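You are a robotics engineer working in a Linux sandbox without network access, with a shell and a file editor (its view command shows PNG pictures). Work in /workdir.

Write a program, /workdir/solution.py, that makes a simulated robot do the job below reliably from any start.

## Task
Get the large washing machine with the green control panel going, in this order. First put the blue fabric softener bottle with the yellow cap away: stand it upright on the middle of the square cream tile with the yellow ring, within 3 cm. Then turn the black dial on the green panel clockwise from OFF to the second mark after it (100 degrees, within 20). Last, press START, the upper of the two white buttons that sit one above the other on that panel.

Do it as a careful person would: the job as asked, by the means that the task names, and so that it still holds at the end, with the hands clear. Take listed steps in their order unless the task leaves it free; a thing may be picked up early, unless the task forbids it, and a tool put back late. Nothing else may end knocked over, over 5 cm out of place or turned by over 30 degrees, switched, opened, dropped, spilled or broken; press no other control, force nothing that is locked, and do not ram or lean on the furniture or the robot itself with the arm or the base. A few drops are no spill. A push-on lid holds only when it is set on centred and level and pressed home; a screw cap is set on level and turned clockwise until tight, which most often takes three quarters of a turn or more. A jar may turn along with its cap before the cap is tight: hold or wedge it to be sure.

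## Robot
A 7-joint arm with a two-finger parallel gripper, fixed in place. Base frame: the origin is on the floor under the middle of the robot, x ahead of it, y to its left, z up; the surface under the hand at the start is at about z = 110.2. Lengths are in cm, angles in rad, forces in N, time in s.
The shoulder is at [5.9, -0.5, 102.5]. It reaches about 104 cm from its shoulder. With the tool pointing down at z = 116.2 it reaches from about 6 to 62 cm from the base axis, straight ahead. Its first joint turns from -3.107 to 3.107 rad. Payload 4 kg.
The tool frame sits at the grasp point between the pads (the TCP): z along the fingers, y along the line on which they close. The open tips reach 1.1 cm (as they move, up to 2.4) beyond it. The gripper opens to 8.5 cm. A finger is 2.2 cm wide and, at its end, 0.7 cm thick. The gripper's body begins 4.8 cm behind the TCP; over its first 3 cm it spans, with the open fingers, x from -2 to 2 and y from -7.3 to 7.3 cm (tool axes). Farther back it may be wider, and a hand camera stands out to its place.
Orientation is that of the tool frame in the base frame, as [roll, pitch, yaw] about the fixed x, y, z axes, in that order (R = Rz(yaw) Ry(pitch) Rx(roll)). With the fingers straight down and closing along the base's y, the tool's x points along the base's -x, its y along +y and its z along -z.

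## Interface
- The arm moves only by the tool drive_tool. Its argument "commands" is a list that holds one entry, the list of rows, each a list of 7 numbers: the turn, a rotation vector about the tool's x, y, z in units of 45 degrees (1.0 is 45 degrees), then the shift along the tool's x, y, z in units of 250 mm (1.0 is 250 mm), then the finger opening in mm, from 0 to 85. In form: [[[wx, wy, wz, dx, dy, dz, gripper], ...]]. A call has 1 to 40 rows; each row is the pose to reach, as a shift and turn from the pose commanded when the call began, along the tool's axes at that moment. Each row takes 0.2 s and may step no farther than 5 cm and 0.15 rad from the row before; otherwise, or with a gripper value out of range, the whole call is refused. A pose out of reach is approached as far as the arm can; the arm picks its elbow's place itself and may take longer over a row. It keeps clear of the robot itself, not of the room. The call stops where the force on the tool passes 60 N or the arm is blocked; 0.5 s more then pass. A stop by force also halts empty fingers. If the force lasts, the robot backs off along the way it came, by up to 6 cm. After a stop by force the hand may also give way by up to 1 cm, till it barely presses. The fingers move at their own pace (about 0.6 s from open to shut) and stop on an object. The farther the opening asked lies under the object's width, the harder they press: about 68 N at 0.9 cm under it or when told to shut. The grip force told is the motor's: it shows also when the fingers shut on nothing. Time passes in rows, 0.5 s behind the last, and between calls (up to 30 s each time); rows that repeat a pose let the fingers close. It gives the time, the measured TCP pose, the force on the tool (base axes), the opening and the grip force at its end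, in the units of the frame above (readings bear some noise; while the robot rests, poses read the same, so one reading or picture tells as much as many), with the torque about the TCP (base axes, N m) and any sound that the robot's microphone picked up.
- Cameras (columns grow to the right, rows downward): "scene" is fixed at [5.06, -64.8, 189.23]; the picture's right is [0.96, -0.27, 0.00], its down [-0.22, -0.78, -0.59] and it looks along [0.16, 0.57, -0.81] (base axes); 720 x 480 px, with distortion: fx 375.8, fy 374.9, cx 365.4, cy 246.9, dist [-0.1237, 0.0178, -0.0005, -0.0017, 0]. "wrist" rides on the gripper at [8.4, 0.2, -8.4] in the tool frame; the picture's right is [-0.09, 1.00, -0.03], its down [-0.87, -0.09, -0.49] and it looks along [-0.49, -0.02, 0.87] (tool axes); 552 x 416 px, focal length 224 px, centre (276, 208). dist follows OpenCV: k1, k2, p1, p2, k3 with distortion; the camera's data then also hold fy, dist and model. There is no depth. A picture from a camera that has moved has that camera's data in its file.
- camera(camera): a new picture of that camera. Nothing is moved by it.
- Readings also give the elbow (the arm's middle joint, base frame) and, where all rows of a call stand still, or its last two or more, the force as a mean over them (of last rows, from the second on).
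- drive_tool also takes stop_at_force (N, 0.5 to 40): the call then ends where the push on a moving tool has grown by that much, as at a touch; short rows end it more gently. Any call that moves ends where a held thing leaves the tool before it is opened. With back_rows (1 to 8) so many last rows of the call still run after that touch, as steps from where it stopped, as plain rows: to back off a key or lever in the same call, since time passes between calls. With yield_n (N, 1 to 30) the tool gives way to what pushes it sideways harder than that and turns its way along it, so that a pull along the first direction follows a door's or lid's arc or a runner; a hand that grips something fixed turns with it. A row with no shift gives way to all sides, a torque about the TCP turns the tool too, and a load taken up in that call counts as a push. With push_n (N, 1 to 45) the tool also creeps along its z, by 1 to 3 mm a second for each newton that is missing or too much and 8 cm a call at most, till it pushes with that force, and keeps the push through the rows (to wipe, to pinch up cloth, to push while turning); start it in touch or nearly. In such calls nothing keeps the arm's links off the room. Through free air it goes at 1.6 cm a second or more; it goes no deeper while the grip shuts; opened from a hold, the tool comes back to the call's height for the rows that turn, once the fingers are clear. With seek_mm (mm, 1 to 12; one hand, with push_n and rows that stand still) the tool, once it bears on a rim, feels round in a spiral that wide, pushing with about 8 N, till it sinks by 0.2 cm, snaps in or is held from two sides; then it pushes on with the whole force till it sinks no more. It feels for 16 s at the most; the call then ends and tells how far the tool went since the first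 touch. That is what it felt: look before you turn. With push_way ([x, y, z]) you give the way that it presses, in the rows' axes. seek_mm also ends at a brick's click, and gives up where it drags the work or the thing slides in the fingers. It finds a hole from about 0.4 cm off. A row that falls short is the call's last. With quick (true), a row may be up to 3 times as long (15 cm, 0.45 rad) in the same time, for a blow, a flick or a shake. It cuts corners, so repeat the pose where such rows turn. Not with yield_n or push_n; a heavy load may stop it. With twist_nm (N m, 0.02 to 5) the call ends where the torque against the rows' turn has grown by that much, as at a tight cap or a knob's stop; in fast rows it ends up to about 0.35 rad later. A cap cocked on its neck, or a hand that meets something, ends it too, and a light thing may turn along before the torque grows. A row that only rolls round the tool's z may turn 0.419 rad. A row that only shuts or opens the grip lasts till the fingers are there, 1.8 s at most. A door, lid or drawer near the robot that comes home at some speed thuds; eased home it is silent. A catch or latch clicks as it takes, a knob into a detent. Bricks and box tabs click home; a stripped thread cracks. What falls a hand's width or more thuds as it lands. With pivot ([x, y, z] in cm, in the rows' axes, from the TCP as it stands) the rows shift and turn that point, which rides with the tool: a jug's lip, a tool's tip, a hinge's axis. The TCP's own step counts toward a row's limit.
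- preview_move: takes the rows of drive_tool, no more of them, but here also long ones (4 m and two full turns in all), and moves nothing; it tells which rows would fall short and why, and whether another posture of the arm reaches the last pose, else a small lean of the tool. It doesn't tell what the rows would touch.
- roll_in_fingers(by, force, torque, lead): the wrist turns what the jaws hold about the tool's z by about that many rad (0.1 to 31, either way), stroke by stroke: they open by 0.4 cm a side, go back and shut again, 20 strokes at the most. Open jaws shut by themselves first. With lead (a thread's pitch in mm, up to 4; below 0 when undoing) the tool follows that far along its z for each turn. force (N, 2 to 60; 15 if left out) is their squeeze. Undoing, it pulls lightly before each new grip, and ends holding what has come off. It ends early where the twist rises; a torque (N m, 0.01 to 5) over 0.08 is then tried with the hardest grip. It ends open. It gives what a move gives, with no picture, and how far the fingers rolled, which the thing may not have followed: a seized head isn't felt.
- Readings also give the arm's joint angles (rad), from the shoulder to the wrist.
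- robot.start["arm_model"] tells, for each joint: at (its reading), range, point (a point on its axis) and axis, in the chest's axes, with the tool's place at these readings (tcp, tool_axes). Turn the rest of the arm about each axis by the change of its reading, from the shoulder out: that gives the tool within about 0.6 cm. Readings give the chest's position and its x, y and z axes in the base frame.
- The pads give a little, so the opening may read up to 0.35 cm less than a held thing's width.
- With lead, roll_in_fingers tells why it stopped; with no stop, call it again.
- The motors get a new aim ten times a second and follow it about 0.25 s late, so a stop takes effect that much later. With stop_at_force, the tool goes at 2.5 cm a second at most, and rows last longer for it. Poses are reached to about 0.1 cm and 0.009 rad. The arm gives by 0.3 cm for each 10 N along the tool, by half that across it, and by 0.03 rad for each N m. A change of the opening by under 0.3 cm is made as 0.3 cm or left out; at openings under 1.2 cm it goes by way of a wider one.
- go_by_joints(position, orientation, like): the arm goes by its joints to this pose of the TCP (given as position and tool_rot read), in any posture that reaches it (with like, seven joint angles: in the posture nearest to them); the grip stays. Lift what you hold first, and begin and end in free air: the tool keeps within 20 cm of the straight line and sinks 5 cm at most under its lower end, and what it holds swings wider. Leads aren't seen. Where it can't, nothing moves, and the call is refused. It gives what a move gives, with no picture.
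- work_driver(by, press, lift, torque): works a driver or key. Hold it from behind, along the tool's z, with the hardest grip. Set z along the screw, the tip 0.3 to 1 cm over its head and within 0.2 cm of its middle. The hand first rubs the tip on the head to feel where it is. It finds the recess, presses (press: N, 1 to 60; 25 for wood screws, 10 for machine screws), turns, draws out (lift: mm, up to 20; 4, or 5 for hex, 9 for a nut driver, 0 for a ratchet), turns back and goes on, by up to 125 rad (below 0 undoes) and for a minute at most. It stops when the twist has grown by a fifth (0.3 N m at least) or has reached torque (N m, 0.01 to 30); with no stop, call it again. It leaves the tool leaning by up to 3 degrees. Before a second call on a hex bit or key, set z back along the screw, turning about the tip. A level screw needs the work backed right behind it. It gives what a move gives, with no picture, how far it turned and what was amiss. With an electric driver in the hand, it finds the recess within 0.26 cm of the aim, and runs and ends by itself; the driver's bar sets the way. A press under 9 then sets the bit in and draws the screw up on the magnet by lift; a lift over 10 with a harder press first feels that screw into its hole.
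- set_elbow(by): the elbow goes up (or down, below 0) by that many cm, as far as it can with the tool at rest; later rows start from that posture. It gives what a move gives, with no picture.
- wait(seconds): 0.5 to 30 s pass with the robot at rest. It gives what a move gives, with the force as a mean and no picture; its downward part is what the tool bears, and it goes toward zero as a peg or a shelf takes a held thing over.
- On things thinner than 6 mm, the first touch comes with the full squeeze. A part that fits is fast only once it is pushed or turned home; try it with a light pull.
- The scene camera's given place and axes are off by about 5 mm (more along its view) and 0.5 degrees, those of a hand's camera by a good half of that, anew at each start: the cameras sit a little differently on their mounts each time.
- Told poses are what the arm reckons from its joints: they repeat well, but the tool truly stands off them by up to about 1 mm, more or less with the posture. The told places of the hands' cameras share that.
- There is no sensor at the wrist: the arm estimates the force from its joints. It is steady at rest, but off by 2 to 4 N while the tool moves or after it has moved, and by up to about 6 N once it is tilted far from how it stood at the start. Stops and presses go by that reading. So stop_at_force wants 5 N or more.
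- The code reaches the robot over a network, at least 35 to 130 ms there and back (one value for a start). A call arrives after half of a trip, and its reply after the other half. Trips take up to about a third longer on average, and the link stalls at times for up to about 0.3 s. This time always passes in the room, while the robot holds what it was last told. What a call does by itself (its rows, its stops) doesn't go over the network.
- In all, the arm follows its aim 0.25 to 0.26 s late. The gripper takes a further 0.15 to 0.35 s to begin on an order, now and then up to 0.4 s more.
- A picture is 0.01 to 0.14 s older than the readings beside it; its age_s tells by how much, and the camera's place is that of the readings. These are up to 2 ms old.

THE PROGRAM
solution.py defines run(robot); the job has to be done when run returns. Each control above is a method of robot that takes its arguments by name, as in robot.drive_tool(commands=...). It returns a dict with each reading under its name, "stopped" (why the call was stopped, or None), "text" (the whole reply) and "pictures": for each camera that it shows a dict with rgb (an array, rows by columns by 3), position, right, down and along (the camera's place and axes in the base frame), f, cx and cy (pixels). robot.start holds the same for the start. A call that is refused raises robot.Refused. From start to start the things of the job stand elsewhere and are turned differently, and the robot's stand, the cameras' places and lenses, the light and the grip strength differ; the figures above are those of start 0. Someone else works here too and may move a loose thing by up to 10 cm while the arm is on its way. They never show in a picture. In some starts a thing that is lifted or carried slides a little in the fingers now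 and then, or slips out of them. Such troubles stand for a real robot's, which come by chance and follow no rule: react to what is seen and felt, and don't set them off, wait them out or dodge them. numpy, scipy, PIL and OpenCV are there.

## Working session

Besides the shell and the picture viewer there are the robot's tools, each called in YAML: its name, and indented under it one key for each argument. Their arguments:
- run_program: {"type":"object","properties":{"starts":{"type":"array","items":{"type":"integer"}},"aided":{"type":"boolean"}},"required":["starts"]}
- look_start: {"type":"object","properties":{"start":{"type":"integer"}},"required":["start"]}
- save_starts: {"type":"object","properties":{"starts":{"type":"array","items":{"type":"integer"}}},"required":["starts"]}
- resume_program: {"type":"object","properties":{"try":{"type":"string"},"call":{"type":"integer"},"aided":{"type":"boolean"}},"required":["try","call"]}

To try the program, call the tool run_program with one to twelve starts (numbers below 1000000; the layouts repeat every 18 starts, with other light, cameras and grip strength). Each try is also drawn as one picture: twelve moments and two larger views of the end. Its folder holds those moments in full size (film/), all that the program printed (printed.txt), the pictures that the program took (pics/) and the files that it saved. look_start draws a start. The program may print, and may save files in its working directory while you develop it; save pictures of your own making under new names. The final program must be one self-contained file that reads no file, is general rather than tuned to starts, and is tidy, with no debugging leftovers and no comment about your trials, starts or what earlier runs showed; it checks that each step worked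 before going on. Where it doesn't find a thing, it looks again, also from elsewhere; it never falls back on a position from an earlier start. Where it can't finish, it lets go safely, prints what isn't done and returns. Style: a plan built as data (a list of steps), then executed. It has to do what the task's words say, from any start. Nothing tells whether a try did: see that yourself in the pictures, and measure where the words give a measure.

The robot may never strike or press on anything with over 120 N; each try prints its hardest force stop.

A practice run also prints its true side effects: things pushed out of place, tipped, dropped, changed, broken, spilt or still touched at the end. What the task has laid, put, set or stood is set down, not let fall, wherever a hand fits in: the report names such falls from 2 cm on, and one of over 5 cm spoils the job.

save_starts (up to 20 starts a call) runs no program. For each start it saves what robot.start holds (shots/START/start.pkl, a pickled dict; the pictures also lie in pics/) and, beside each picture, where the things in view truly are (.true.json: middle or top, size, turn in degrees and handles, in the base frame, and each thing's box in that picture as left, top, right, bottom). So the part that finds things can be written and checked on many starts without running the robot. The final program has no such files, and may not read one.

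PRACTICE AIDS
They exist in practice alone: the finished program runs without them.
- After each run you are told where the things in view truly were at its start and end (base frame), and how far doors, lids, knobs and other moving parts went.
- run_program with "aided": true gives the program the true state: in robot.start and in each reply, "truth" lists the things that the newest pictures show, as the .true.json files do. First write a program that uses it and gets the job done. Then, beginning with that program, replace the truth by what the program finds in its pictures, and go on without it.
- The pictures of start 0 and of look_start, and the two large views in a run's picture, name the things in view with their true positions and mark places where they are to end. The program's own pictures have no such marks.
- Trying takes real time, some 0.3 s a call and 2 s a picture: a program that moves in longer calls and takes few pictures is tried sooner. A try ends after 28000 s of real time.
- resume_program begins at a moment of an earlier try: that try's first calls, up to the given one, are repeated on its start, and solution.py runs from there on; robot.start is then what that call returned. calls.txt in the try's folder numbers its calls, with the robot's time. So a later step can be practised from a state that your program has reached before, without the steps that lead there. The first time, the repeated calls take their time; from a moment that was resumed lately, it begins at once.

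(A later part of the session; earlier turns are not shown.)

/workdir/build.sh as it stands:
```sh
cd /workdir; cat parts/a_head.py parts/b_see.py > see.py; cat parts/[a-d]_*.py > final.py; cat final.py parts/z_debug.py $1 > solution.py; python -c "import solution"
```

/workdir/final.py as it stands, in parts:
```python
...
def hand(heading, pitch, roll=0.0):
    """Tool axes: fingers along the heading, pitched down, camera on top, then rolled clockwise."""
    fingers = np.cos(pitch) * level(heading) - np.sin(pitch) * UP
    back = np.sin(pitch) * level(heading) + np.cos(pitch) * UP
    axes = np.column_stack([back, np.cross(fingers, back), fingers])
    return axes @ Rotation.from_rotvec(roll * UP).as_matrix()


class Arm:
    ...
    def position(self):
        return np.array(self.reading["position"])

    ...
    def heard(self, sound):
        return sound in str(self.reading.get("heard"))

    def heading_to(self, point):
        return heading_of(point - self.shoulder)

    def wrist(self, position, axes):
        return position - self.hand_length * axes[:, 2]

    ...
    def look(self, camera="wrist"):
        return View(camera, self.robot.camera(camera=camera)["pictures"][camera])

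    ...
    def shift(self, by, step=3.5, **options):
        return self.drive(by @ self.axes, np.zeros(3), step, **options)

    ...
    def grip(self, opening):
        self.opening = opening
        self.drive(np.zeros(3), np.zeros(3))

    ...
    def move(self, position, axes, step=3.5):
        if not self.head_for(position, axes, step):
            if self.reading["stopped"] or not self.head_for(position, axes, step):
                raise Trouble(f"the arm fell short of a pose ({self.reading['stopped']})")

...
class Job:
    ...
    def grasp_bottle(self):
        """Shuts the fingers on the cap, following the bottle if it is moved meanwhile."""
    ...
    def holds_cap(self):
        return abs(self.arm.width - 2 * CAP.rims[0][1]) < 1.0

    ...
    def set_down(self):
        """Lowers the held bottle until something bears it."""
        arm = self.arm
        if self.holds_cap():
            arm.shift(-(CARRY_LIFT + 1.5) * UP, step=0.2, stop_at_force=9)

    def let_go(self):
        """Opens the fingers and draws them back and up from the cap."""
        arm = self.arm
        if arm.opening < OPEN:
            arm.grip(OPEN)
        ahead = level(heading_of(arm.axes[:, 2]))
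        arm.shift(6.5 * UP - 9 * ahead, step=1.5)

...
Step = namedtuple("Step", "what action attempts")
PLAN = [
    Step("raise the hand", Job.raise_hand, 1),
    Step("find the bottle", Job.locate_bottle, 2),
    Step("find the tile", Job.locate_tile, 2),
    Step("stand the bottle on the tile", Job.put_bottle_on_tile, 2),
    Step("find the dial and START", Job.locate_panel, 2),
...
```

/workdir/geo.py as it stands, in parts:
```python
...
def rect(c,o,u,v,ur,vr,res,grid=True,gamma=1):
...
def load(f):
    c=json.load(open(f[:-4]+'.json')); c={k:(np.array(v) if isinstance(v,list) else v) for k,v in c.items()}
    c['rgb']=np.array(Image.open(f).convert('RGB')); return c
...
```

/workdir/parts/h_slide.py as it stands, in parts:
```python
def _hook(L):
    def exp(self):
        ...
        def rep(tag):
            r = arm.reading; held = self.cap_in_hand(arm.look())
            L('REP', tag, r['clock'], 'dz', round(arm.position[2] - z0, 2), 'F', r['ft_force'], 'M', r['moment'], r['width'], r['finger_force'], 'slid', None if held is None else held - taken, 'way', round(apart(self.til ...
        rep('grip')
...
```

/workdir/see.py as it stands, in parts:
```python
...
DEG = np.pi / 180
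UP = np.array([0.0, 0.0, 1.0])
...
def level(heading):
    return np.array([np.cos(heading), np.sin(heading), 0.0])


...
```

View /workdir/m.png

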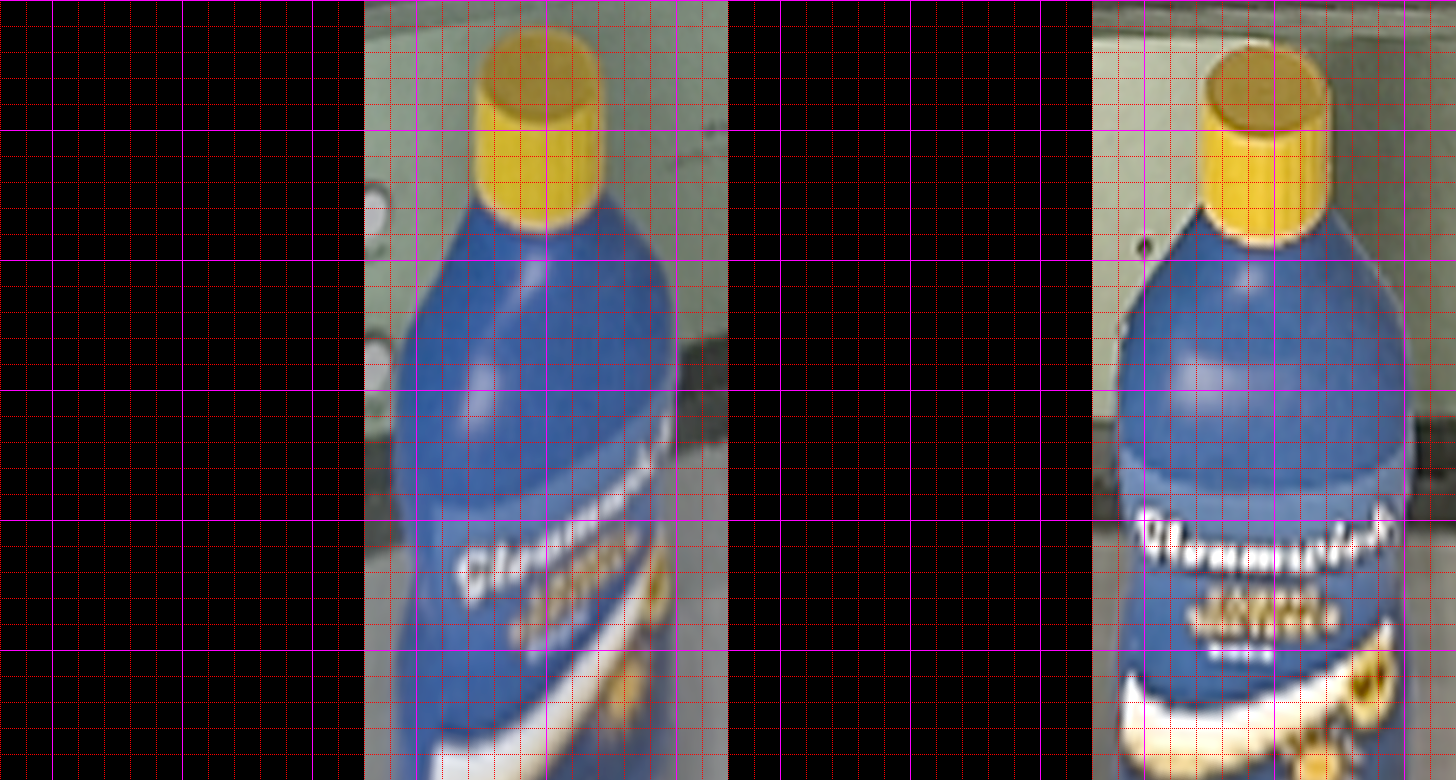

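```bash
cd /workdir && cat > parts/h_neck.py <<'EOF'

def _hook(L):
    def exp(self):
        arm = self.arm
        h = arm.heading_to(self.cap)
        arm.move(self.cap - 13 * level(h) + 6 * UP, hand(h, 20 * DEG))
        arm.move(self.cap - 11 * level(h) - 2.5 * UP, hand(h, 0, 90 * DEG))
        arm.look(); print(self.cap)
    PLAN[2:] = [Step('exp', exp, 1)]
EOF
sh build.sh parts/h_neck.py
```

```text
(no output)
```

run_program:
  starts: [118]
  aided: true

```text
start 118: the program ran to its end; ended at 26 s after 12 calls; force stops 0; side effects: none; picture: runs/016_start118/film.png
truly, at the start (base frame, cm): fabric softener middle [82.6, 4.4, 124.0], turned -86.0 degrees; glazed wall tile middle [62.2, -27.2, 111.3], turned 178.0 degrees; large washer cycle dial middle [93.8, 24.7, 119.9], turned to 0.0 degrees (shut 0.0, open 250.0); large washer start button middle [97.0, -8.2, 120.5], slid to -0.0 (shut 0.0, open 0.3); large washer lid middle [64.0, -3.2, 110.4], turned to -0.0 degrees (shut 0.0, open 100.0); enamel dish middle [62.4, 18.1, 112.7], turned -130.0 degrees
truly, at the end (base frame, cm): fabric softener middle [82.6, 4.4, 124.0], turned -86.0 degrees; glazed wall tile middle [62.2, -27.2, 111.3], turned 178.0 degrees; large washer cycle dial middle [93.8, 24.7, 119.9], turned to 0.0 degrees (shut 0.0, open 250.0); large washer start button middle [97.0, -8.2, 120.5], slid to -0.0 (shut 0.0, open 0.3); lid middle [82.6, 4.4, 135.7], turned -86.0 degrees; large washer lid middle [64.0, -3.2, 110.4], turned to -0.0 degrees (shut 0.0, open 100.0); enamel dish middle [62.4, 18.1, 112.7], turned -130.0 degrees; large washer extra rinse button middle [94.9, -8.3, 114.9], slid to -0.0 (shut 0.0, open 0.3); hanging rag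 middle [98.9, -7.4, 156.7], its own corners [[103.1, -7.4, 142.1], [94.3, -5.4, 141.5], [93.3, -6.9, 142.5], [102.7, -8.0, 141.5]], 8% lying open; plastic clothespin middle [91.4, -5.8, 170.3], turned 6.0 degrees; clothespin jaw middle [91.3, -6.6, 170.4], turned to -0.0 degrees (shut 0.0, open 14.0); clothespin jaw middle [92.8, -6.8, 170.3], turned to -0.0 degrees (shut 0.0, open 14.0)
truly, parts that move: large washer cycle dial turns from 0 (shut) to 250 (open) degrees: 0 at the start, 0 to 0 on the way, 0 at the end; large washer start button slides from 0 (shut) to 3 (open) mm: -0 at the start, -0 to -0 on the way, -0 at the end; large washer lid turns from 0 (shut) to 100 (open) degrees: -0 at the start, -0 to -0 on the way, -0 at the end; clothespin jaw turns from 0 (shut) to 14 (open) degrees: -0 at the start, -0 to -0 on the way, -0 at the end; clothespin jaw turns from 0 (shut) to 14 (open) degrees: -0 at the start, -0 to -0 on the way, -0 at the end; large washer extra rinse button slides from 0 (shut) to 3 (open) mm: -0 at the start, -0 to -0 on the way, -0 at the end
[ 83.27   4.7  135.21]
Done: the bottle is on the tile, the dial is set and the machine is running.
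```

```bash
cd /workdir && python - <<'EOF'
from geo import *
import glob
c=np.array((82.6,4.4,124.0))
f=sorted(glob.glob('runs/016_start118/pics/*wrist.png'))[-1]
p=load(f); s=c-p['position']; s[2]=0; s/=np.linalg.norm(s); u=np.cross(s,[0,0,1])
Image.fromarray(rect(p,c-[0,0,13.15],u,np.array([0,0,1.]),(-8,8),(14,29),40,gamma=0.7)).save('m.png')
EOF
```

```text
(no output)
```

View /workdir/m.png

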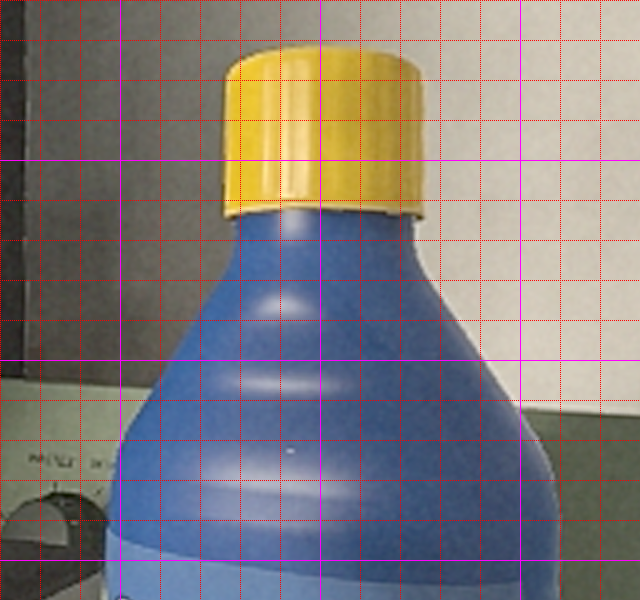

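```bash
cd /workdir && cat > parts/h_res.py <<'EOF'

def _hook(L):
    def exp(self):
        arm = self.arm
        z0 = arm.position[2]
        def rep(tag):
            r = arm.reading; t = {o['name']: o for o in arm.robot.camera(camera='wrist')['truth']}
            print('REP', tag, r['clock'], 'dz', round(arm.position[2] - z0, 2), 'F', r['ft_force'], r['width'], r['finger_force'], 'cap', np.array(t['lid']['centre']) - arm.position if 'lid' in t else None, t.get('lid', {}).get('tilt'), r.get('heard'), (r['stopped'] or '')[:60])
        arm.grip(4.6); rep('grip')
        arm.shift(2.6 * UP, step=0.6); rep('up')
        arm.shift(np.array([3.5, -11.8, 0]), step=1.2); rep('leg')
        for _ in range(3):
            arm.shift(np.array([0.6, -2, 0]), step=0.7); rep('leg')
        self.set_down(); rep('down'); self.let_go()
    PLAN[:] = [Step('exp', exp, 1)]
EOF
sh build.sh parts/h_res.py
```

```text
(no output)
```

resume_program:
  try: "008_start121"
  call: 16
  aided: true

```text
start 121: the program ran to its end; ended at 38 s after 16 calls; force stops 0; side effects: wall tile broken; picture: runs/017_start121/film.png
truly, at the start (base frame, cm): fabric softener middle [47.6, 33.4, 124.1], turned -23.0 degrees; glazed wall tile middle [52.9, 15.7, 111.4], turned -132.0 degrees; large washer cycle dial middle [46.0, 81.9, 120.0], turned to 0.0 degrees (shut 0.0, open 250.0); large washer start button middle [71.8, 61.3, 120.6], slid to -0.0 (shut 0.0, open 0.3)
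truly, at the end (base frame, cm): fabric softener middle [53.2, 15.9, 124.1], turned -16.0 degrees; large washer cycle dial middle [46.0, 81.9, 120.0], turned to 0.0 degrees (shut 0.0, open 250.0); large washer start button middle [71.8, 61.3, 120.6], slid to -0.0 (shut 0.0, open 0.3); lid middle [53.2, 15.9, 135.9], turned -15.0 degrees
truly, parts that move: large washer cycle dial turns from 0 (shut) to 250 (open) degrees: 0 at the start, 0 to 0 on the way, 0 at the end; large washer start button slides from 0 (shut) to 3 (open) mm: -0 at the start, -0 to -0 on the way, -0 at the end; large washer lid turns from 0 (shut) to 100 (open) degrees: -0 at the start, -0 to -0 on the way, -0 at the end; large washer extra rinse button slides from 0 (shut) to 3 (open) mm: -0 at the start, -0 to -0 on the way, -0 at the end; large washer temperature button slides from 0 (shut) to 3 (open) mm: -0 at the start, -0 to -0 on the way, -0 at the end
REP grip 22.9 dz 0.03 F [0.9, -1.7, -0.6] 4.91 22.7 cap [-0.02 -0.06  0.64] 0 None 
REP up 24.7 dz 2.58 F [1.9, -1.0, -11.5] 4.91 22.5 cap [-0.02  0.01  0.69] 0 None 
REP leg 28.1 dz 3.2 F [0.1, 0.2, 2.3] 4.91 23.0 cap [ 0.32  0.29 -2.43] 0 crash 
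REP leg 29.5 dz 3.17 F [-0.3, 0.7, 2.2] 4.91 23.1 cap [ 0.34  0.29 -2.4 ] 0 None 
REP leg 30.9 dz 3.21 F [0.8, -0.1, 4.4] 4.91 23.3 cap [ 0.33  0.25 -2.44] 0 None 
REP leg 32.2 dz 3.18 F [-0.2, 0.9, 2.7] 4.91 23.5 cap [ 0.31  0.27 -2.41] 0 None 
REP down 34.1 dz 3.18 F [1.0, -1.1, -4.8] 4.91 23.0 cap [ 0.31  0.32 -2.41] 0 None stopped in row 5: the force on the tool changed by as much a
Done: the bottle is on the tile, the dial is set and the machine is running.
```

```bash
cd /workdir && cat > parts/h_res.py <<'EOF'

def _hook(L):
    def exp(self):
        arm = self.arm
        arm.shift(-LOWER * UP)
        z0 = arm.position[2]
        def rep(tag):
            r = arm.reading; t = {o['name']: o for o in arm.robot.camera(camera='wrist')['truth']}
            print('REP', tag, r['clock'], 'dz', round(arm.position[2] - z0, 2), 'F', r['ft_force'], r['width'], r['finger_force'], 'cap', np.array(t['lid']['centre']) - arm.position if 'lid' in t else None, t.get('lid', {}).get('tilt'), r.get('heard'), (r['stopped'] or '')[:60])
        arm.grip(GRIP); rep('grip')
        arm.shift(LIFT * UP, step=LIFT / 4.5); rep('up')
        arm.shift(np.array([3.5, -11.8, 0]), step=1.6); rep('leg')
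        for _ in range(3):
            arm.shift(np.array([0.6, -2, 0]), step=0.7); rep('leg')
        if self.holds_cap(): arm.shift(-7 * UP, step=0.3, stop_at_force=9)
        rep('down'); self.let_go()
    PLAN[:] = [Step('exp', exp, 1)]
LOWER, LIFT, GRIP = 0.9, 4.8, 0.0
EOF
sh build.sh parts/h_res.py
```

```text
(no output)
```

resume_program:
  try: "008_start121"
  call: 16
  aided: true

```text
start 121: the program ran to its end; ended at 43 s after 17 calls; force stops 0; side effects: none; picture: runs/018_start121/film.png
truly, at the start (base frame, cm): fabric softener middle [47.6, 33.4, 124.1], turned -23.0 degrees; glazed wall tile middle [52.9, 15.7, 111.4], turned -132.0 degrees; large washer cycle dial middle [46.0, 81.9, 120.0], turned to 0.0 degrees (shut 0.0, open 250.0); large washer start button middle [71.8, 61.3, 120.6], slid to -0.0 (shut 0.0, open 0.3)
truly, at the end (base frame, cm): fabric softener middle [53.0, 15.7, 125.0], turned -23.0 degrees; glazed wall tile middle [53.0, 15.7, 111.4], turned -132.0 degrees; large washer cycle dial middle [46.0, 81.9, 120.0], turned to 0.0 degrees (shut 0.0, open 250.0); large washer start button middle [71.8, 61.3, 120.6], slid to -0.0 (shut 0.0, open 0.3); lid middle [53.0, 15.7, 136.7], turned -23.0 degrees; large washer lid middle [45.3, 41.1, 110.5], turned to -0.0 degrees (shut 0.0, open 100.0)
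truly, parts that move: large washer cycle dial turns from 0 (shut) to 250 (open) degrees: 0 at the start, 0 to 0 on the way, 0 at the end; large washer start button slides from 0 (shut) to 3 (open) mm: -0 at the start, -0 to -0 on the way, -0 at the end; large washer lid turns from 0 (shut) to 100 (open) degrees: -0 at the start, -0 to -0 on the way, -0 at the end; large washer extra rinse button slides from 0 (shut) to 3 (open) mm: -0 at the start, -0 to -0 on the way, -0 at the end; large washer temperature button slides from 0 (shut) to 3 (open) mm: -0 at the start, -0 to -0 on the way, -0 at the end; clothespin jaw turns from 0 (shut) to 14 (open) degrees: -0 at the start, -0 to -0 on the way, -0 at the end
REP grip 24.6 dz 0.04 F [1.1, -0.7, -0.3] 4.91 59.8 cap [-0.03 -0.01  1.63] 0 None 
REP up 27.1 dz 4.86 F [0.9, -0.4, -12.0] 4.91 59.7 cap [-0.07 -0.07  1.71] 1 None 
REP leg 29.6 dz 4.79 F [0.6, -0.6, -10.2] 4.91 59.6 cap [-0.1  -0.08  1.58] 1 None 
REP leg 31.7 dz 4.83 F [1.1, -1.2, -10.5] 4.91 59.5 cap [-0.04  0.07  1.54] 1 None 
REP leg 33.1 dz 4.82 F [1.7, -0.6, -10.9] 4.91 59.2 cap [-0.03  0.03  1.55] 1 None 
REP leg 34.5 dz 4.8 F [-0.2, -0.3, -10.9] 4.91 59.0 cap [-0.05 -0.09  1.57] 1 None 
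REP down 38.6 dz 0.95 F [0.9, -1.4, -4.6] 4.91 58.7 cap [-0.06  0.02  1.62] 0 None stopped in row 17: the force on the tool changed by as much 
Done: the bottle is on the tile, the dial is set and the machine is running.
```

```bash
cd /workdir && sed -i 's/^LOWER, LIFT, GRIP = .*/LOWER, LIFT, GRIP = 0.0, 1.6, 0.0/; s/        arm.shift(-LOWER \* UP)/        if LOWER: arm.shift(-LOWER * UP)/' parts/h_res.py && sh build.sh parts/h_res.py
```

```text
(no output)
```

resume_program:
  try: "008_start121"
  call: 16
  aided: true

```text
start 121: the program ran to its end; ended at 38 s after 16 calls; force stops 0; side effects: none; picture: runs/019_start121/film.png
truly, at the start (base frame, cm): fabric softener middle [47.6, 33.4, 124.1], turned -23.0 degrees; glazed wall tile middle [52.9, 15.7, 111.4], turned -132.0 degrees; large washer cycle dial middle [46.0, 81.9, 120.0], turned to 0.0 degrees (shut 0.0, open 250.0); large washer start button middle [71.8, 61.3, 120.6], slid to -0.0 (shut 0.0, open 0.3)
truly, at the end (base frame, cm): fabric softener middle [53.0, 15.7, 125.0], turned -23.0 degrees; glazed wall tile middle [52.9, 15.7, 111.4], turned -132.0 degrees; large washer cycle dial middle [46.0, 81.9, 120.0], turned to 0.0 degrees (shut 0.0, open 250.0); large washer start button middle [71.8, 61.3, 120.6], slid to -0.0 (shut 0.0, open 0.3); lid middle [53.0, 15.7, 136.7], turned -23.0 degrees; large washer lid middle [45.3, 41.1, 110.5], turned to -0.0 degrees (shut 0.0, open 100.0)
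truly, parts that move: large washer cycle dial turns from 0 (shut) to 250 (open) degrees: 0 at the start, 0 to 0 on the way, 0 at the end; large washer start button slides from 0 (shut) to 3 (open) mm: -0 at the start, -0 to -0 on the way, -0 at the end; large washer lid turns from 0 (shut) to 100 (open) degrees: -0 at the start, -0 to -0 on the way, -0 at the end; large washer extra rinse button slides from 0 (shut) to 3 (open) mm: -0 at the start, -0 to -0 on the way, -0 at the end; large washer temperature button slides from 0 (shut) to 3 (open) mm: -0 at the start, -0 to -0 on the way, -0 at the end
REP grip 23.8 dz 0.06 F [1.2, -1.4, -0.6] 4.91 59.5 cap [-0.08 -0.07  0.61] 0 None 
REP up 25.6 dz 1.52 F [0.8, -1.6, -10.5] 4.91 59.7 cap [-0.14 -0.04  0.65] 0 None 
REP leg 28.0 dz 1.53 F [0.8, 0.0, -10.3] 4.91 59.3 cap [-0.04 -0.01  0.64] 0 None 
REP leg 29.3 dz 1.55 F [0.4, -0.2, -11.5] 4.91 59.6 cap [-0.09 -0.04  0.72] 0 None 
REP leg 30.7 dz 1.63 F [1.0, -1.3, -9.9] 4.91 59.7 cap [-0.09 -0.03  0.64] 0 None 
REP leg 32.1 dz 1.55 F [0.4, -0.4, -10.2] 4.91 59.8 cap [-0.03 -0.04  0.72] 0 None 
REP down 34.0 dz 0.94 F [0.8, -0.6, -6.7] 4.91 59.4 cap [-0.06 -0.01  0.73] 0 None stopped in row 6: the force on the tool changed by as much a
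Done: the bottle is on the tile, the dial is set and the machine is running.
```

```bash
cd /workdir && cat > parts/h_drop.py <<'EOF'

def _hook(L):
    def exp(self):
        arm = self.arm
        pitch = self.grasp_bottle()
        arm.shift(1.6 * UP, step=0.5)
        arm.shift((self.tile - arm.position) * [1, 1, 0], step=1.2)
        self.set_down()
        z0 = arm.position.copy()
        def capz():
            return {o['name']: o for o in arm.robot.camera(camera='wrist')['truth']}['lid']['centre'][2]
        for gap in (0.6, 0.9, 1.2, 1.5, 1.8, 2.1, 2.5, 3.0, 3.6):
            arm.shift(gap * UP, step=0.3)
            a = capz(); f = arm.reading['ft_force']
            arm.grip(8.5)
            print('gap', gap, 'fell', round(a - capz(), 2), f[2], arm.reading['ft_force'][2], arm.reading.get('heard'))
            if arm.heard('crash'): break
            arm.shift(z0 - arm.position, step=0.5)
            arm.grip(0.0)
    PLAN[3:] = [Step('exp', exp, 1)]
EOF
sh build.sh parts/h_drop.py
```

```text
(no output)
```

run_program:
  starts: [121,113,119]
  aided: true

```text
start 121: the program ran to its end; ended at 101 s after 74 calls; force stops 0; side effects: softener/cap is still touched; picture: runs/020_start121/film.png
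truly, at the start (base frame, cm): fabric softener middle [47.6, 33.4, 124.1], turned -23.0 degrees; glazed wall tile middle [52.9, 15.7, 111.4], turned -132.0 degrees; large washer cycle dial middle [46.0, 81.9, 120.0], turned to 0.0 degrees (shut 0.0, open 250.0); large washer start button middle [71.8, 61.3, 120.6], slid to -0.0 (shut 0.0, open 0.3)
truly, at the end (base frame, cm): fabric softener middle [54.0, 16.6, 125.1], turned -23.0 degrees; glazed wall tile middle [54.1, 14.6, 111.4], turned -133.0 degrees; large washer cycle dial middle [46.0, 81.9, 120.0], turned to 0.0 degrees (shut 0.0, open 250.0); large washer start button middle [71.8, 61.3, 120.6], slid to -0.0 (shut 0.0, open 0.3); lid middle [54.0, 16.7, 136.8], turned -23.0 degrees; large washer lid middle [45.3, 41.1, 110.5], turned to -0.0 degrees (shut 0.0, open 100.0)
truly, parts that move: large washer cycle dial turns from 0 (shut) to 250 (open) degrees: 0 at the start, 0 to 0 on the way, 0 at the end; large washer start button slides from 0 (shut) to 3 (open) mm: -0 at the start, -0 to -0 on the way, -0 at the end; large washer lid turns from 0 (shut) to 100 (open) degrees: -0 at the start, -0 to -0 on the way, -0 at the end; large washer extra rinse button slides from 0 (shut) to 3 (open) mm: -0 at the start, -0 to -0 on the way, -0 at the end; large washer temperature button slides from 0 (shut) to 3 (open) mm: -0 at the start, -0 to -0 on the way, -0 at the end
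gap 0.6 fell 0.6 -11.6 0.0 None
gap 0.9 fell 1.0 -11.2 -0.2 None
gap 1.2 fell 1.2 -11.7 0.2 None
gap 1.5 fell 1.5 -10.4 -0.8 None
gap 1.8 fell 1.8 -9.6 0.1 None
gap 2.1 fell 2.1 -10.7 0.1 None
gap 2.5 fell 2.5 -11.3 0.2 None
gap 3.0 fell 3.0 -10.8 -0.3 None
gap 3.6 fell 3.7 -12.0 -0.8 None
Done: the bottle is on the tile, the dial is set and the machine is running.

start 113: the program ran to its end; ended at 106 s after 74 calls; force stops 0; side effects: softener/cap is still touched; picture: runs/020_start113/film.png
truly, at the start (base frame, cm): fabric softener middle [65.8, 0.3, 124.3], turned -111.0 degrees; glazed wall tile middle [71.3, -27.7, 111.6], turned -175.0 degrees; large washer cycle dial middle [93.2, 20.2, 120.2], turned to 0.0 degrees (shut 0.0, open 250.0); large washer start button middle [93.4, -12.8, 120.8], slid to -0.0 (shut 0.0, open 0.3); large washer lid middle [61.0, -4.9, 110.7], turned to -0.0 degrees (shut 0.0, open 100.0); lid middle [65.8, 0.3, 136.0], turned -111.0 degrees; enamel dish middle [78.0, 13.1, 113.0], turned 143.0 degrees
truly, at the end (base frame, cm): fabric softener middle [72.9, -27.7, 125.2], turned -101.0 degrees; glazed wall tile middle [71.3, -27.9, 111.6], turned -175.0 degrees; large washer cycle dial middle [93.2, 20.2, 120.2], turned to 0.0 degrees (shut 0.0, open 250.0); large washer start button middle [93.4, -12.8, 120.8], slid to -0.0 (shut 0.0, open 0.3); lid middle [72.9, -27.8, 136.9], turned -99.0 degrees; large washer extra rinse button middle [91.3, -12.8, 115.1], slid to -0.0 (shut 0.0, open 0.3); hanging rag middle [95.3, -12.2, 157.0], its own corners [[99.5, -12.6, 142.4], [91.0, -9.9, 141.8], [89.8, -11.2, 142.8], [99.1, -13.2, 141.8]], 8% lying open; large washer lid middle [61.0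, -4.9, 110.7], turned to -0.0 degrees (shut 0.0, open 100.0); clothespin jaw middle [87.8, -10.7, 170.5], turned to -0.0 degrees (shut 0.0, open 14.0); clothespin jaw middle [89.3, -11.1, 170.4], turned to -0.0 degrees (shut 0.0, open 14.0)
truly, parts that move: large washer cycle dial turns from 0 (shut) to 250 (open) degrees: 0 at the start, 0 to 0 on the way, 0 at the end; large washer start button slides from 0 (shut) to 3 (open) mm: -0 at the start, -0 to -0 on the way, -0 at the end; large washer lid turns from 0 (shut) to 100 (open) degrees: -0 at the start, -0 to -0 on the way, -0 at the end; clothespin jaw turns from 0 (shut) to 14 (open) degrees: -0 at the start, -0 to -0 on the way, -0 at the end; clothespin jaw turns from 0 (shut) to 14 (open) degrees: -0 at the start, -0 to -0 on the way, -0 at the end; large washer temperature button slides from 0 (shut) to 3 (open) mm: -0 at the start, -0 to -0 on the way, -0 at the end; large washer extra rinse button slides from 0 (shut) to 3 (open) mm: -0 at the start, -0 to -0 on the way, -0 at the end
gap 0.6 fell 0.6 -11.3 -2.0 None
gap 0.9 fell 1.0 -14.7 1.2 None
gap 1.2 fell 1.1 -14.2 -0.9 None
gap 1.5 fell 1.5 -11.4 -0.9 None
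gap 1.8 fell 1.9 -12.6 0.3 None
gap 2.1 fell 2.1 -12.6 0.5 None
gap 2.5 fell 2.6 -10.9 -1.2 None
gap 3.0 fell 3.0 -13.2 1.0 None
gap 3.6 fell 3.5 -12.4 -0.8 None
Done: the bottle is on the tile, the dial is set and the machine is running.

start 119: the program ran to its end; ended at 114 s after 75 calls; force stops 0; side effects: softener/cap is still touched; picture: runs/020_start119/film.png
truly, at the start (base frame, cm): fabric softener middle [64.9, 1.0, 123.1], turned -103.0 degrees; glazed wall tile middle [69.4, -21.3, 110.4], turned -170.0 degrees; large washer cycle dial middle [94.6, 23.1, 118.9], turned to 0.0 degrees (shut 0.0, open 250.0); large washer start button middle [96.5, -9.8, 119.6], slid to -0.0 (shut 0.0, open 0.3); large washer lid middle [63.8, -3.6, 109.5], turned to -0.0 degrees (shut 0.0, open 100.0); lid middle [64.9, 1.0, 134.8], turned -103.0 degrees; enamel dish middle [66.8, 21.4, 111.7], turned 168.0 degrees
truly, at the end (base frame, cm): fabric softener middle [70.2, -20.9, 124.0], turned -102.0 degrees; glazed wall tile middle [69.4, -21.3, 110.4], turned -170.0 degrees; large washer cycle dial middle [94.6, 23.1, 118.9], turned to 0.0 degrees (shut 0.0, open 250.0); large washer start button middle [96.5, -9.8, 119.6], slid to -0.0 (shut 0.0, open 0.3); lid middle [70.3, -20.9, 135.7], turned -101.0 degrees; large washer lid middle [63.8, -3.6, 109.5], turned to -0.0 degrees (shut 0.0, open 100.0); large washer extra rinse button middle [94.5, -9.9, 113.9], slid to -0.0 (shut 0.0, open 0.3); hanging rag middle [98.4, -9.1, 155.8], its own corners [[102.6, -9.3, 141.2], [94.0, -7.0, 140.6], [92.9, -8.4, 141.6], [102.2, -9.9, 140.6]], 8% lying open; clothespin jaw middle [90.8, -8.0, 169.2], turned to -0.0 degrees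 (shut 0.0, open 14.0); plastic clothespin middle [91.0, -7.2, 169.2], turned -68.0 degrees; clothespin jaw middle [92.4, -8.3, 169.2], turned to -0.0 degrees (shut 0.0, open 14.0); large washer temperature button middle [94.2, 10.1, 114.4], slid to -0.0 (shut 0.0, open 0.3)
truly, parts that move: large washer cycle dial turns from 0 (shut) to 250 (open) degrees: 0 at the start, 0 to 0 on the way, 0 at the end; large washer start button slides from 0 (shut) to 3 (open) mm: -0 at the start, -0 to -0 on the way, -0 at the end; large washer lid turns from 0 (shut) to 100 (open) degrees: -0 at the start, -0 to -0 on the way, -0 at the end; clothespin jaw turns from 0 (shut) to 14 (open) degrees: -0 at the start, -0 to -0 on the way, -0 at the end; large washer temperature button slides from 0 (shut) to 3 (open) mm: -0 at the start, -0 to -0 on the way, -0 at the end; large washer extra rinse button slides from 0 (shut) to 3 (open) mm: -0 at the start, -0 to -0 on the way, -0 at the end; clothespin jaw turns from 0 (shut) to 14 (open) degrees: -0 at the start, -0 to -0 on the way, -0 at the end; clothespin jaw turns from 0 (shut) to 14 (open) degrees: -0 at the start, -0 to -0 on the way, -0 at the end
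gap 0.6 fell 0.5 -12.9 -2.1 None
gap 0.9 fell 0.4 -12.3 -2.6 None
gap 1.2 fell 1.1 -12.7 -1.7 None
gap 1.5 fell 0.0 0.1 -2.6 None
gap 1.8 fell 1.8 -13.9 -3.3 None
gap 2.1 fell 2.1 -14.3 -1.5 None
gap 2.5 fell 2.5 -14.8 -2.3 None
gap 3.0 fell 2.9 -13.2 -2.7 None
gap 3.6 fell 3.6 -14.1 -3.2 None
Done: the bottle is on the tile, the dial is set and the machine is running.
```

```bash
cd /workdir && grep -E "^(1[89]|[234][0-9]) drive" runs/020_start119/log.txt | cut -c1-130; grep -E "^[0-9]+ drive" runs/017_start121/log.txt runs/015_start121/log.txt runs/014_start119/log.txt | cut -c1-150
```

```text
18 drive grip<grasp_bottle<exp t 30.5 [64.98, 1.53, 134.45] F [-2.4, 1.4, 0.0] w 4.88 85.3 q [ 0.01  0.06 -0.01  1.28 -0.01  0.82 
19 drive shift<exp t 32.6 [65.09, 1.61, 135.81] F [-1.5, 4.4, -13.8] w 4.88 84.1 q [ 0.01  0.08 -0.01  1.22 -0.    0.87  0.  ]   
20 drive shift<exp t 37.9 [69.75, -20.81, 135.94] F [-0.1, 2.8, -14.2] w 4.84 83.7 q [-0.48  0.35  0.08  0.86 -0.55  1.1   0.59]  
21 drive shift<set_down<exp t 40.0 [69.64, -20.85, 135.27] F [-0.1, 2.8, -7.7] w 4.84 83.1 q [-0.48  0.34  0.07  0.9  -0.56  1.07 
22 drive shift<exp t 41.2 [69.78, -20.83, 135.8] F [-0.7, 3.6, -12.9] w 4.84 83.6 q [-0.48  0.35  0.08  0.86 -0.55  1.1   0.6 ]   
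24 drive grip<exp t 43.4 [69.82, -20.77, 135.65] F [-0.1, 4.3, -2.1] w 8.47 0.1 q [-0.48  0.35  0.07  0.87 -0.55  1.09  0.6 ]   
26 drive shift<exp t 44.2 [69.58, -20.84, 135.31] F [0.3, 4.4, -1.8] w 8.47 0.0 q [-0.48  0.34  0.07  0.89 -0.56  1.08  0.61]   
27 drive grip<exp t 46.3 [69.53, -20.82, 135.36] F [0.5, 6.2, 0.5] w 4.84 84.2 q [-0.48  0.34  0.07  0.9  -0.56  1.08  0.61]   
28 drive shift<exp t 47.6 [69.76, -20.99, 135.77] F [-0.7, 4.7, -12.3] w 4.84 83.9 q [-0.48  0.35  0.07  0.85 -0.55  1.11  0.6 ]  
30 drive grip<exp t 49.7 [69.7, -20.94, 135.9] F [-0.5, 3.9, -2.6] w 8.47 0.1 q [-0.48  0.35  0.07  0.85 -0.55  1.1   0.6 ]   
32 drive shift<exp t 50.8 [69.53, -20.78, 135.64] F [-0.8, 3.5, -2.9] w 8.47 0.0 q [-0.48  0.34  0.07  0.88 -0.55  1.09  0.6 ]   
33 drive grip<exp t 52.6 [69.52, -20.82, 135.65] F [-0.8, 2.7, -2.8] w 4.84 87.8 q [-0.48  0.34  0.07  0.88 -0.55  1.09  0.6 ]   
34 drive shift<exp t 55.0 [69.58, -20.8, 136.71] F [-1.2, 3.8, -12.7] w 4.84 86.2 q [-0.48  0.35  0.08  0.82 -0.54  1.13  0.58]   
36 drive grip<exp t 56.9 [69.57, -20.79, 136.74] F [-0.7, 4.3, -1.7] w 8.52 0.0 q [-0.48  0.35  0.08  0.82 -0.54  1.13  0.58]   
38 drive shift<exp t 58.1 [69.66, -20.8, 135.3] F [0.1, 3.6, -2.0] w 8.52 0.0 q [-0.48  0.34  0.07  0.89 -0.55  1.08  0.61]   
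39 drive grip<exp t 60.2 [69.62, -20.83, 135.33] F [0.1, 4.1, -1.4] w 4.84 86.1 q [-0.48  0.34  0.07  0.89 -0.55  1.08  0.61]   
40 drive shift<exp t 62.5 [69.5, -20.84, 137.52] F [-1.6, 4.4, 0.1] w 4.88 88.7 q [-0.48  0.35  0.08  0.81 -0.55  1.13  0.58]   
42 drive grip<exp t 64.5 [69.49, -20.83, 137.57] F [-1.0, 4.2, -2.6] w 8.52 0.1 q [-0.48  0.35  0.08  0.81 -0.55  1.13  0.58]   
44 drive shift<exp t 66.2 [69.68, -20.88, 134.48] F [-1.4, 4.2, -2.4] w 8.52 0.1 q [-0.48  0.33  0.06  0.94 -0.56  1.04  0.63]   
45 drive grip<exp t 68.2 [69.73, -20.85, 134.47] F [-1.9, 3.7, -3.1] w 4.84 84.3 q [-0.48  0.33  0.06  0.94 -0.56  1.04  0.63]   
46 drive shift<exp t 71.0 [69.78, -20.88, 136.36] F [-2.0, 2.0, -13.9] w 4.84 84.5 q [-0.48  0.35  0.07  0.83 -0.54  1.12  0.58]  
48 drive grip<exp t 73.2 [69.78, -20.87, 136.22] F [-2.1, 4.1, -3.3] w 8.47 0.0 q [-0.48  0.36  0.07  0.84 -0.54  1.12  0.58]   
runs/017_start121/log.txt:1 drive grip<exp t 22.9 [47.62, 33.46, 135.16] F [0.9, -1.7, -0.6] w 4.91 22.7 q [ 0.78 -0.07  0.09  1.38  0.02  0.85 -0.02]
runs/017_start121/log.txt:3 drive shift<exp t 24.7 [47.72, 33.49, 137.71] F [1.9, -1.0, -11.5] w 4.91 22.5 q [ 0.78 -0.04  0.09  1.27  0.02  0.94 -0.0
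runs/017_start121/log.txt:5 drive shift<exp t 28.1 [51.08, 21.61, 138.33] F [0.1, 0.2, 2.3] w 4.91 23.0 q [ 0.65 -0.11  0.36  1.31 -0.35  1.02  0.45] 
runs/017_start121/log.txt:7 drive shift<exp t 29.5 [51.66, 19.61, 138.3] F [-0.3, 0.7, 2.2] w 4.91 23.1 q [ 0.63 -0.11  0.42  1.31 -0.4   1.05  0.52] 
runs/017_start121/log.txt:9 drive shift<exp t 30.9 [52.27, 17.55, 138.34] F [0.8, -0.1, 4.4] w 4.91 23.3 q [ 0.61 -0.1   0.47  1.31 -0.47  1.08  0.6 ]
runs/017_start121/log.txt:11 drive shift<exp t 32.2 [52.89, 15.53, 138.31] F [-0.2, 0.9, 2.7] w 4.91 23.5 q [ 0.59 -0.09  0.52  1.29 -0.52  1.12  0.67
runs/017_start121/log.txt:13 drive shift<set_down<exp t 34.1 [52.89, 15.48, 138.31] F [1.0, -1.1, -4.8] w 4.91 23.0 q [ 0.58 -0.09  0.52  1.29 -0.52  
runs/017_start121/log.txt:15 drive grip<let_go<exp t 35.9 [52.85, 15.51, 138.34] F [1.0, -2.3, 0.2] w 8.52 0.0 q [ 0.58 -0.1   0.52  1.3  -0.52  1.11 
runs/017_start121/log.txt:16 drive shift<let_go<exp t 38.1 [45.93, 10.1, 144.9] F [0.9, -1.0, -0.5] w 8.52 0.0 q [ 0.54 -0.17  0.58  1.09 -0.51  1.41 
runs/015_start121/log.txt:1 drive shift<exp t 27.7 [48.69, 30.5, 141.22] F [1.2, -0.2, -10.7] w 4.91 59.8 q [ 0.73 -0.04  0.15  1.14 -0.08  1.06  0.1 
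runs/015_start121/log.txt:3 drive shift<exp t 29.7 [49.35, 28.51, 141.28] F [0.8, -0.4, 0.5] w 0.44 2.3 q [ 0.7  -0.04  0.19  1.15 -0.15  1.07  0.18] 
runs/015_start121/log.txt:5 drive shift<exp t 31.1 [49.92, 26.5, 141.28] F [1.4, -0.5, -0.4] w 0.0 45.7 q [ 0.67 -0.06  0.23  1.16 -0.21  1.08  0.25] 
runs/015_start121/log.txt:7 drive shift<exp t 32.4 [50.59, 24.46, 141.26] F [1.0, -1.2, -0.3] w 0.0 45.8 q [ 0.64 -0.06  0.28  1.16 -0.28  1.1   0.33]
runs/015_start121/log.txt:9 drive shift<exp t 35.0 [47.76, 33.54, 141.3] F [1.0, -1.7, -0.2] w 0.0 45.7 q [ 0.76 -0.01  0.08  1.11  0.    1.06  0.  ] 
runs/015_start121/log.txt:11 drive shift<exp t 41.1 [47.76, 33.51, 133.26] F [1.2, -0.9, 0.1] w 0.0 45.8 q [ 0.74 -0.07  0.06  1.44  0.02  0.79 -0.  ]
runs/015_start121/log.txt:13 drive grip<let_go<exp t 43.1 [47.75, 33.5, 133.27] F [1.1, -0.7, 0.8] w 8.52 0.1 q [ 0.74 -0.07  0.06  1.44  0.02  0.79 -
runs/015_start121/log.txt:14 drive shift<let_go<exp t 45.4 [40.67, 27.88, 139.81] F [1.8, -0.1, 0.2] w 8.52 0.0 q [ 0.73 -0.23  0.03  1.35  0.03  1.04
runs/014_start119/log.txt:1 drive shift<exp t 30.8 [65.08, 1.51, 138.72] F [-1.9, 4.4, -14.1] w 4.88 85.3 q [ 0.01  0.1  -0.02  1.09  0.    0.97 -0.  
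runs/014_start119/log.txt:5 drive shift<exp t 32.9 [65.01, 1.53, 139.79] F [-1.9, 5.1, -15.2] w 4.88 85.3 q [ 0.01  0.11 -0.02  1.04  0.    1.01 -0.  
runs/014_start119/log.txt:7 drive shift<set_down<exp t 36.5 [65.0, 1.63, 137.78] F [-0.3, 5.3, -8.7] w 4.88 85.7 q [ 0.01  0.09 -0.02  1.14  0.01  0.9
runs/014_start119/log.txt:9 drive grip<let_go<exp t 38.9 [64.98, 1.63, 137.66] F [-0.4, 3.8, -1.3] w 8.52 0.0 q [ 0.01  0.09 -0.02  1.15  0.01  0.92 -
runs/014_start119/log.txt:10 drive shift<let_go<exp t 41.0 [56.02, 1.31, 144.26] F [-0.2, 3.6, -2.6] w 8.52 0.1 q [ 0.   -0.05 -0.02  1.05  0.    1.16
```

View /workdir/runs/015_start121/film.png

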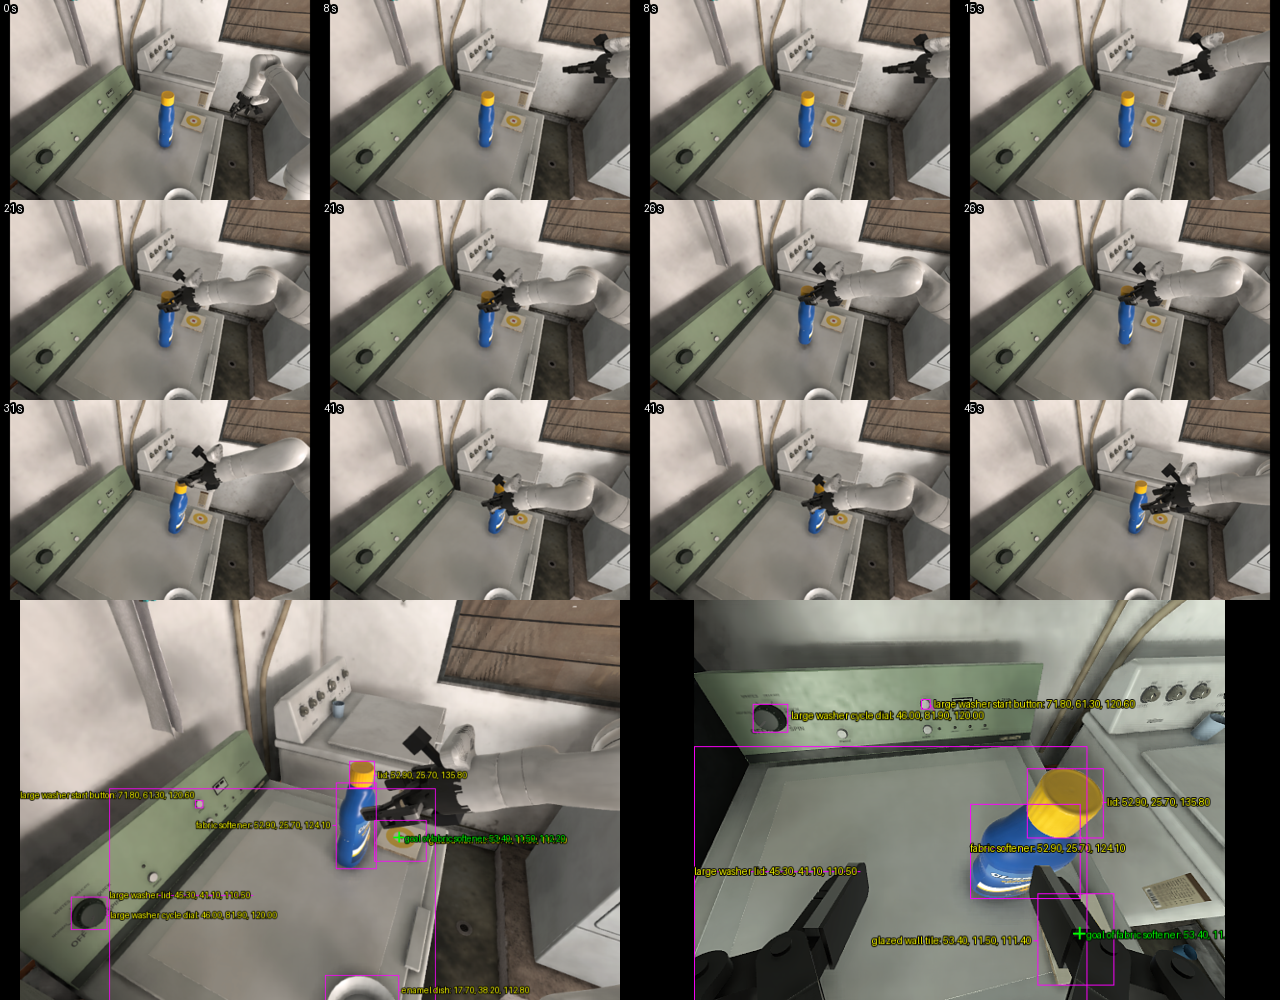

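```bash
cd /workdir && cat > parts/h_res.py <<'EOF'

def _hook(L):
    def exp(self):
        arm = self.arm
        arm.opening = 0.0
        z0 = arm.position[2] - 2.57
        def rep(tag):
            r = arm.reading; t = {o['name']: o for o in arm.robot.camera(camera='wrist')['truth']}
            print('REP', tag, r['clock'], arm.position, 'dz', round(arm.position[2] - z0, 2), 'F', r['ft_force'], r['width'], r['finger_force'], 'cap', np.array(t['lid']['centre']) - arm.position if 'lid' in t else None, t.get('lid', {}).get('tilt'), r.get('heard'), (r['stopped'] or '')[:60])
        rows = [[0, 0, 0, *(np.array([0.3 * k, -0.98 * k, DZ]) @ arm.axes / 25).tolist(), 0] for k in range(1, 7)]
        arm.reading = arm.robot.drive_tool(commands=[rows]); rep('leg')
        for _ in range(3):
            arm.shift(np.array([0.6, -2, 0]), step=0.7); rep('leg')
        if self.holds_cap(): arm.shift(-7 * UP, step=0.3, stop_at_force=9)
        rep('down'); self.let_go()
    PLAN[:] = [Step('exp', exp, 1)]
DZ = -0.8
EOF
sh build.sh parts/h_res.py
```

```text
(no output)
```

resume_program:
  try: "008_start121"
  call: 24
  aided: true

```text
start 121: the program ran to its end; ended at 40 s after 12 calls; force stops 0; side effects: wall tile broken; picture: runs/021_start121/film.png
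truly, at the start (base frame, cm): fabric softener middle [47.6, 33.4, 124.1], turned -23.0 degrees; glazed wall tile middle [52.9, 15.7, 111.4], turned -132.0 degrees; large washer cycle dial middle [46.0, 81.9, 120.0], turned to 0.0 degrees (shut 0.0, open 250.0); large washer start button middle [71.8, 61.3, 120.6], slid to -0.0 (shut 0.0, open 0.3)
truly, at the end (base frame, cm): fabric softener middle [53.4, 15.7, 124.1], turned -35.0 degrees; large washer cycle dial middle [46.0, 81.9, 120.0], turned to 0.0 degrees (shut 0.0, open 250.0); large washer start button middle [71.8, 61.3, 120.6], slid to -0.0 (shut 0.0, open 0.3); lid middle [53.4, 15.7, 135.8], turned -35.0 degrees
truly, parts that move: large washer cycle dial turns from 0 (shut) to 250 (open) degrees: 0 at the start, 0 to 0 on the way, 0 at the end; large washer start button slides from 0 (shut) to 3 (open) mm: -0 at the start, -0 to -0 on the way, -0 at the end; large washer lid turns from 0 (shut) to 100 (open) degrees: -0 at the start, -0 to -0 on the way, -0 at the end; large washer extra rinse button slides from 0 (shut) to 3 (open) mm: -0 at the start, -0 to -0 on the way, -0 at the end
REP leg 30.4 [ 51.25  21.63 137.61] dz 2.39 F [-0.1, 1.1, 2.5] 4.97 61.1 cap [ 0.45  0.27 -1.81] 0 crash 
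REP leg 31.8 [ 51.82  19.54 137.6 ] dz 2.38 F [1.2, -1.7, 3.8] 4.97 61.1 cap [ 0.48  0.26 -1.8 ] 0 None 
REP leg 33.2 [ 52.42  17.65 137.59] dz 2.37 F [1.0, 0.5, 2.0] 4.97 61.6 cap [ 0.48  0.25 -1.79] 0 None 
REP leg 34.5 [ 52.98  15.61 137.58] dz 2.36 F [-1.2, 1.2, 3.5] 4.97 61.8 cap [ 0.42  0.29 -1.78] 0 None 
REP down 36.1 [ 53.02  15.52 137.61] dz 2.39 F [-0.3, -2.9, -5.0] 4.97 61.3 cap [ 0.38  0.28 -1.71] 0 None stopped in row 4: the force on the tool changed by as much a
Done: the bottle is on the tile, the dial is set and the machine is running.
```

```bash
cd /workdir && cat > parts/h_res.py <<'EOF'

def _hook(L):
    def exp(self):
        arm = self.arm
        arm.opening = 0.0
        z0 = arm.position[2] - 2.57
        def rep(tag):
            r0 = arm.reading; r = arm.robot.camera(camera='scene'); t = {o['name']: o for o in r['truth']}
            print(tag, r['clock'], r['position'], 'F', r['ft_force'], r['width'], 'bot', t['fabric softener']['centre'], t['fabric softener']['tilt'], 'tile', t.get('glazed wall tile', {}).get('centre'), r0.get('heard'), r.get('heard'), (r0['stopped'] or '')[:20])
        arm.shift(np.array([0.9, -3, 0]), step=3.5)
        for _ in range(10): rep('leg')
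        for _ in range(5):
            arm.shift(np.array([0.3, -1, 0]), step=0.7); rep('leg')
        if self.holds_cap(): arm.shift(-7 * UP, step=0.3, stop_at_force=9)
        rep('down'); self.let_go()
    PLAN[:] = [Step('exp', exp, 1)]
EOF
sh build.sh parts/h_res.py
```

```text
(no output)
```

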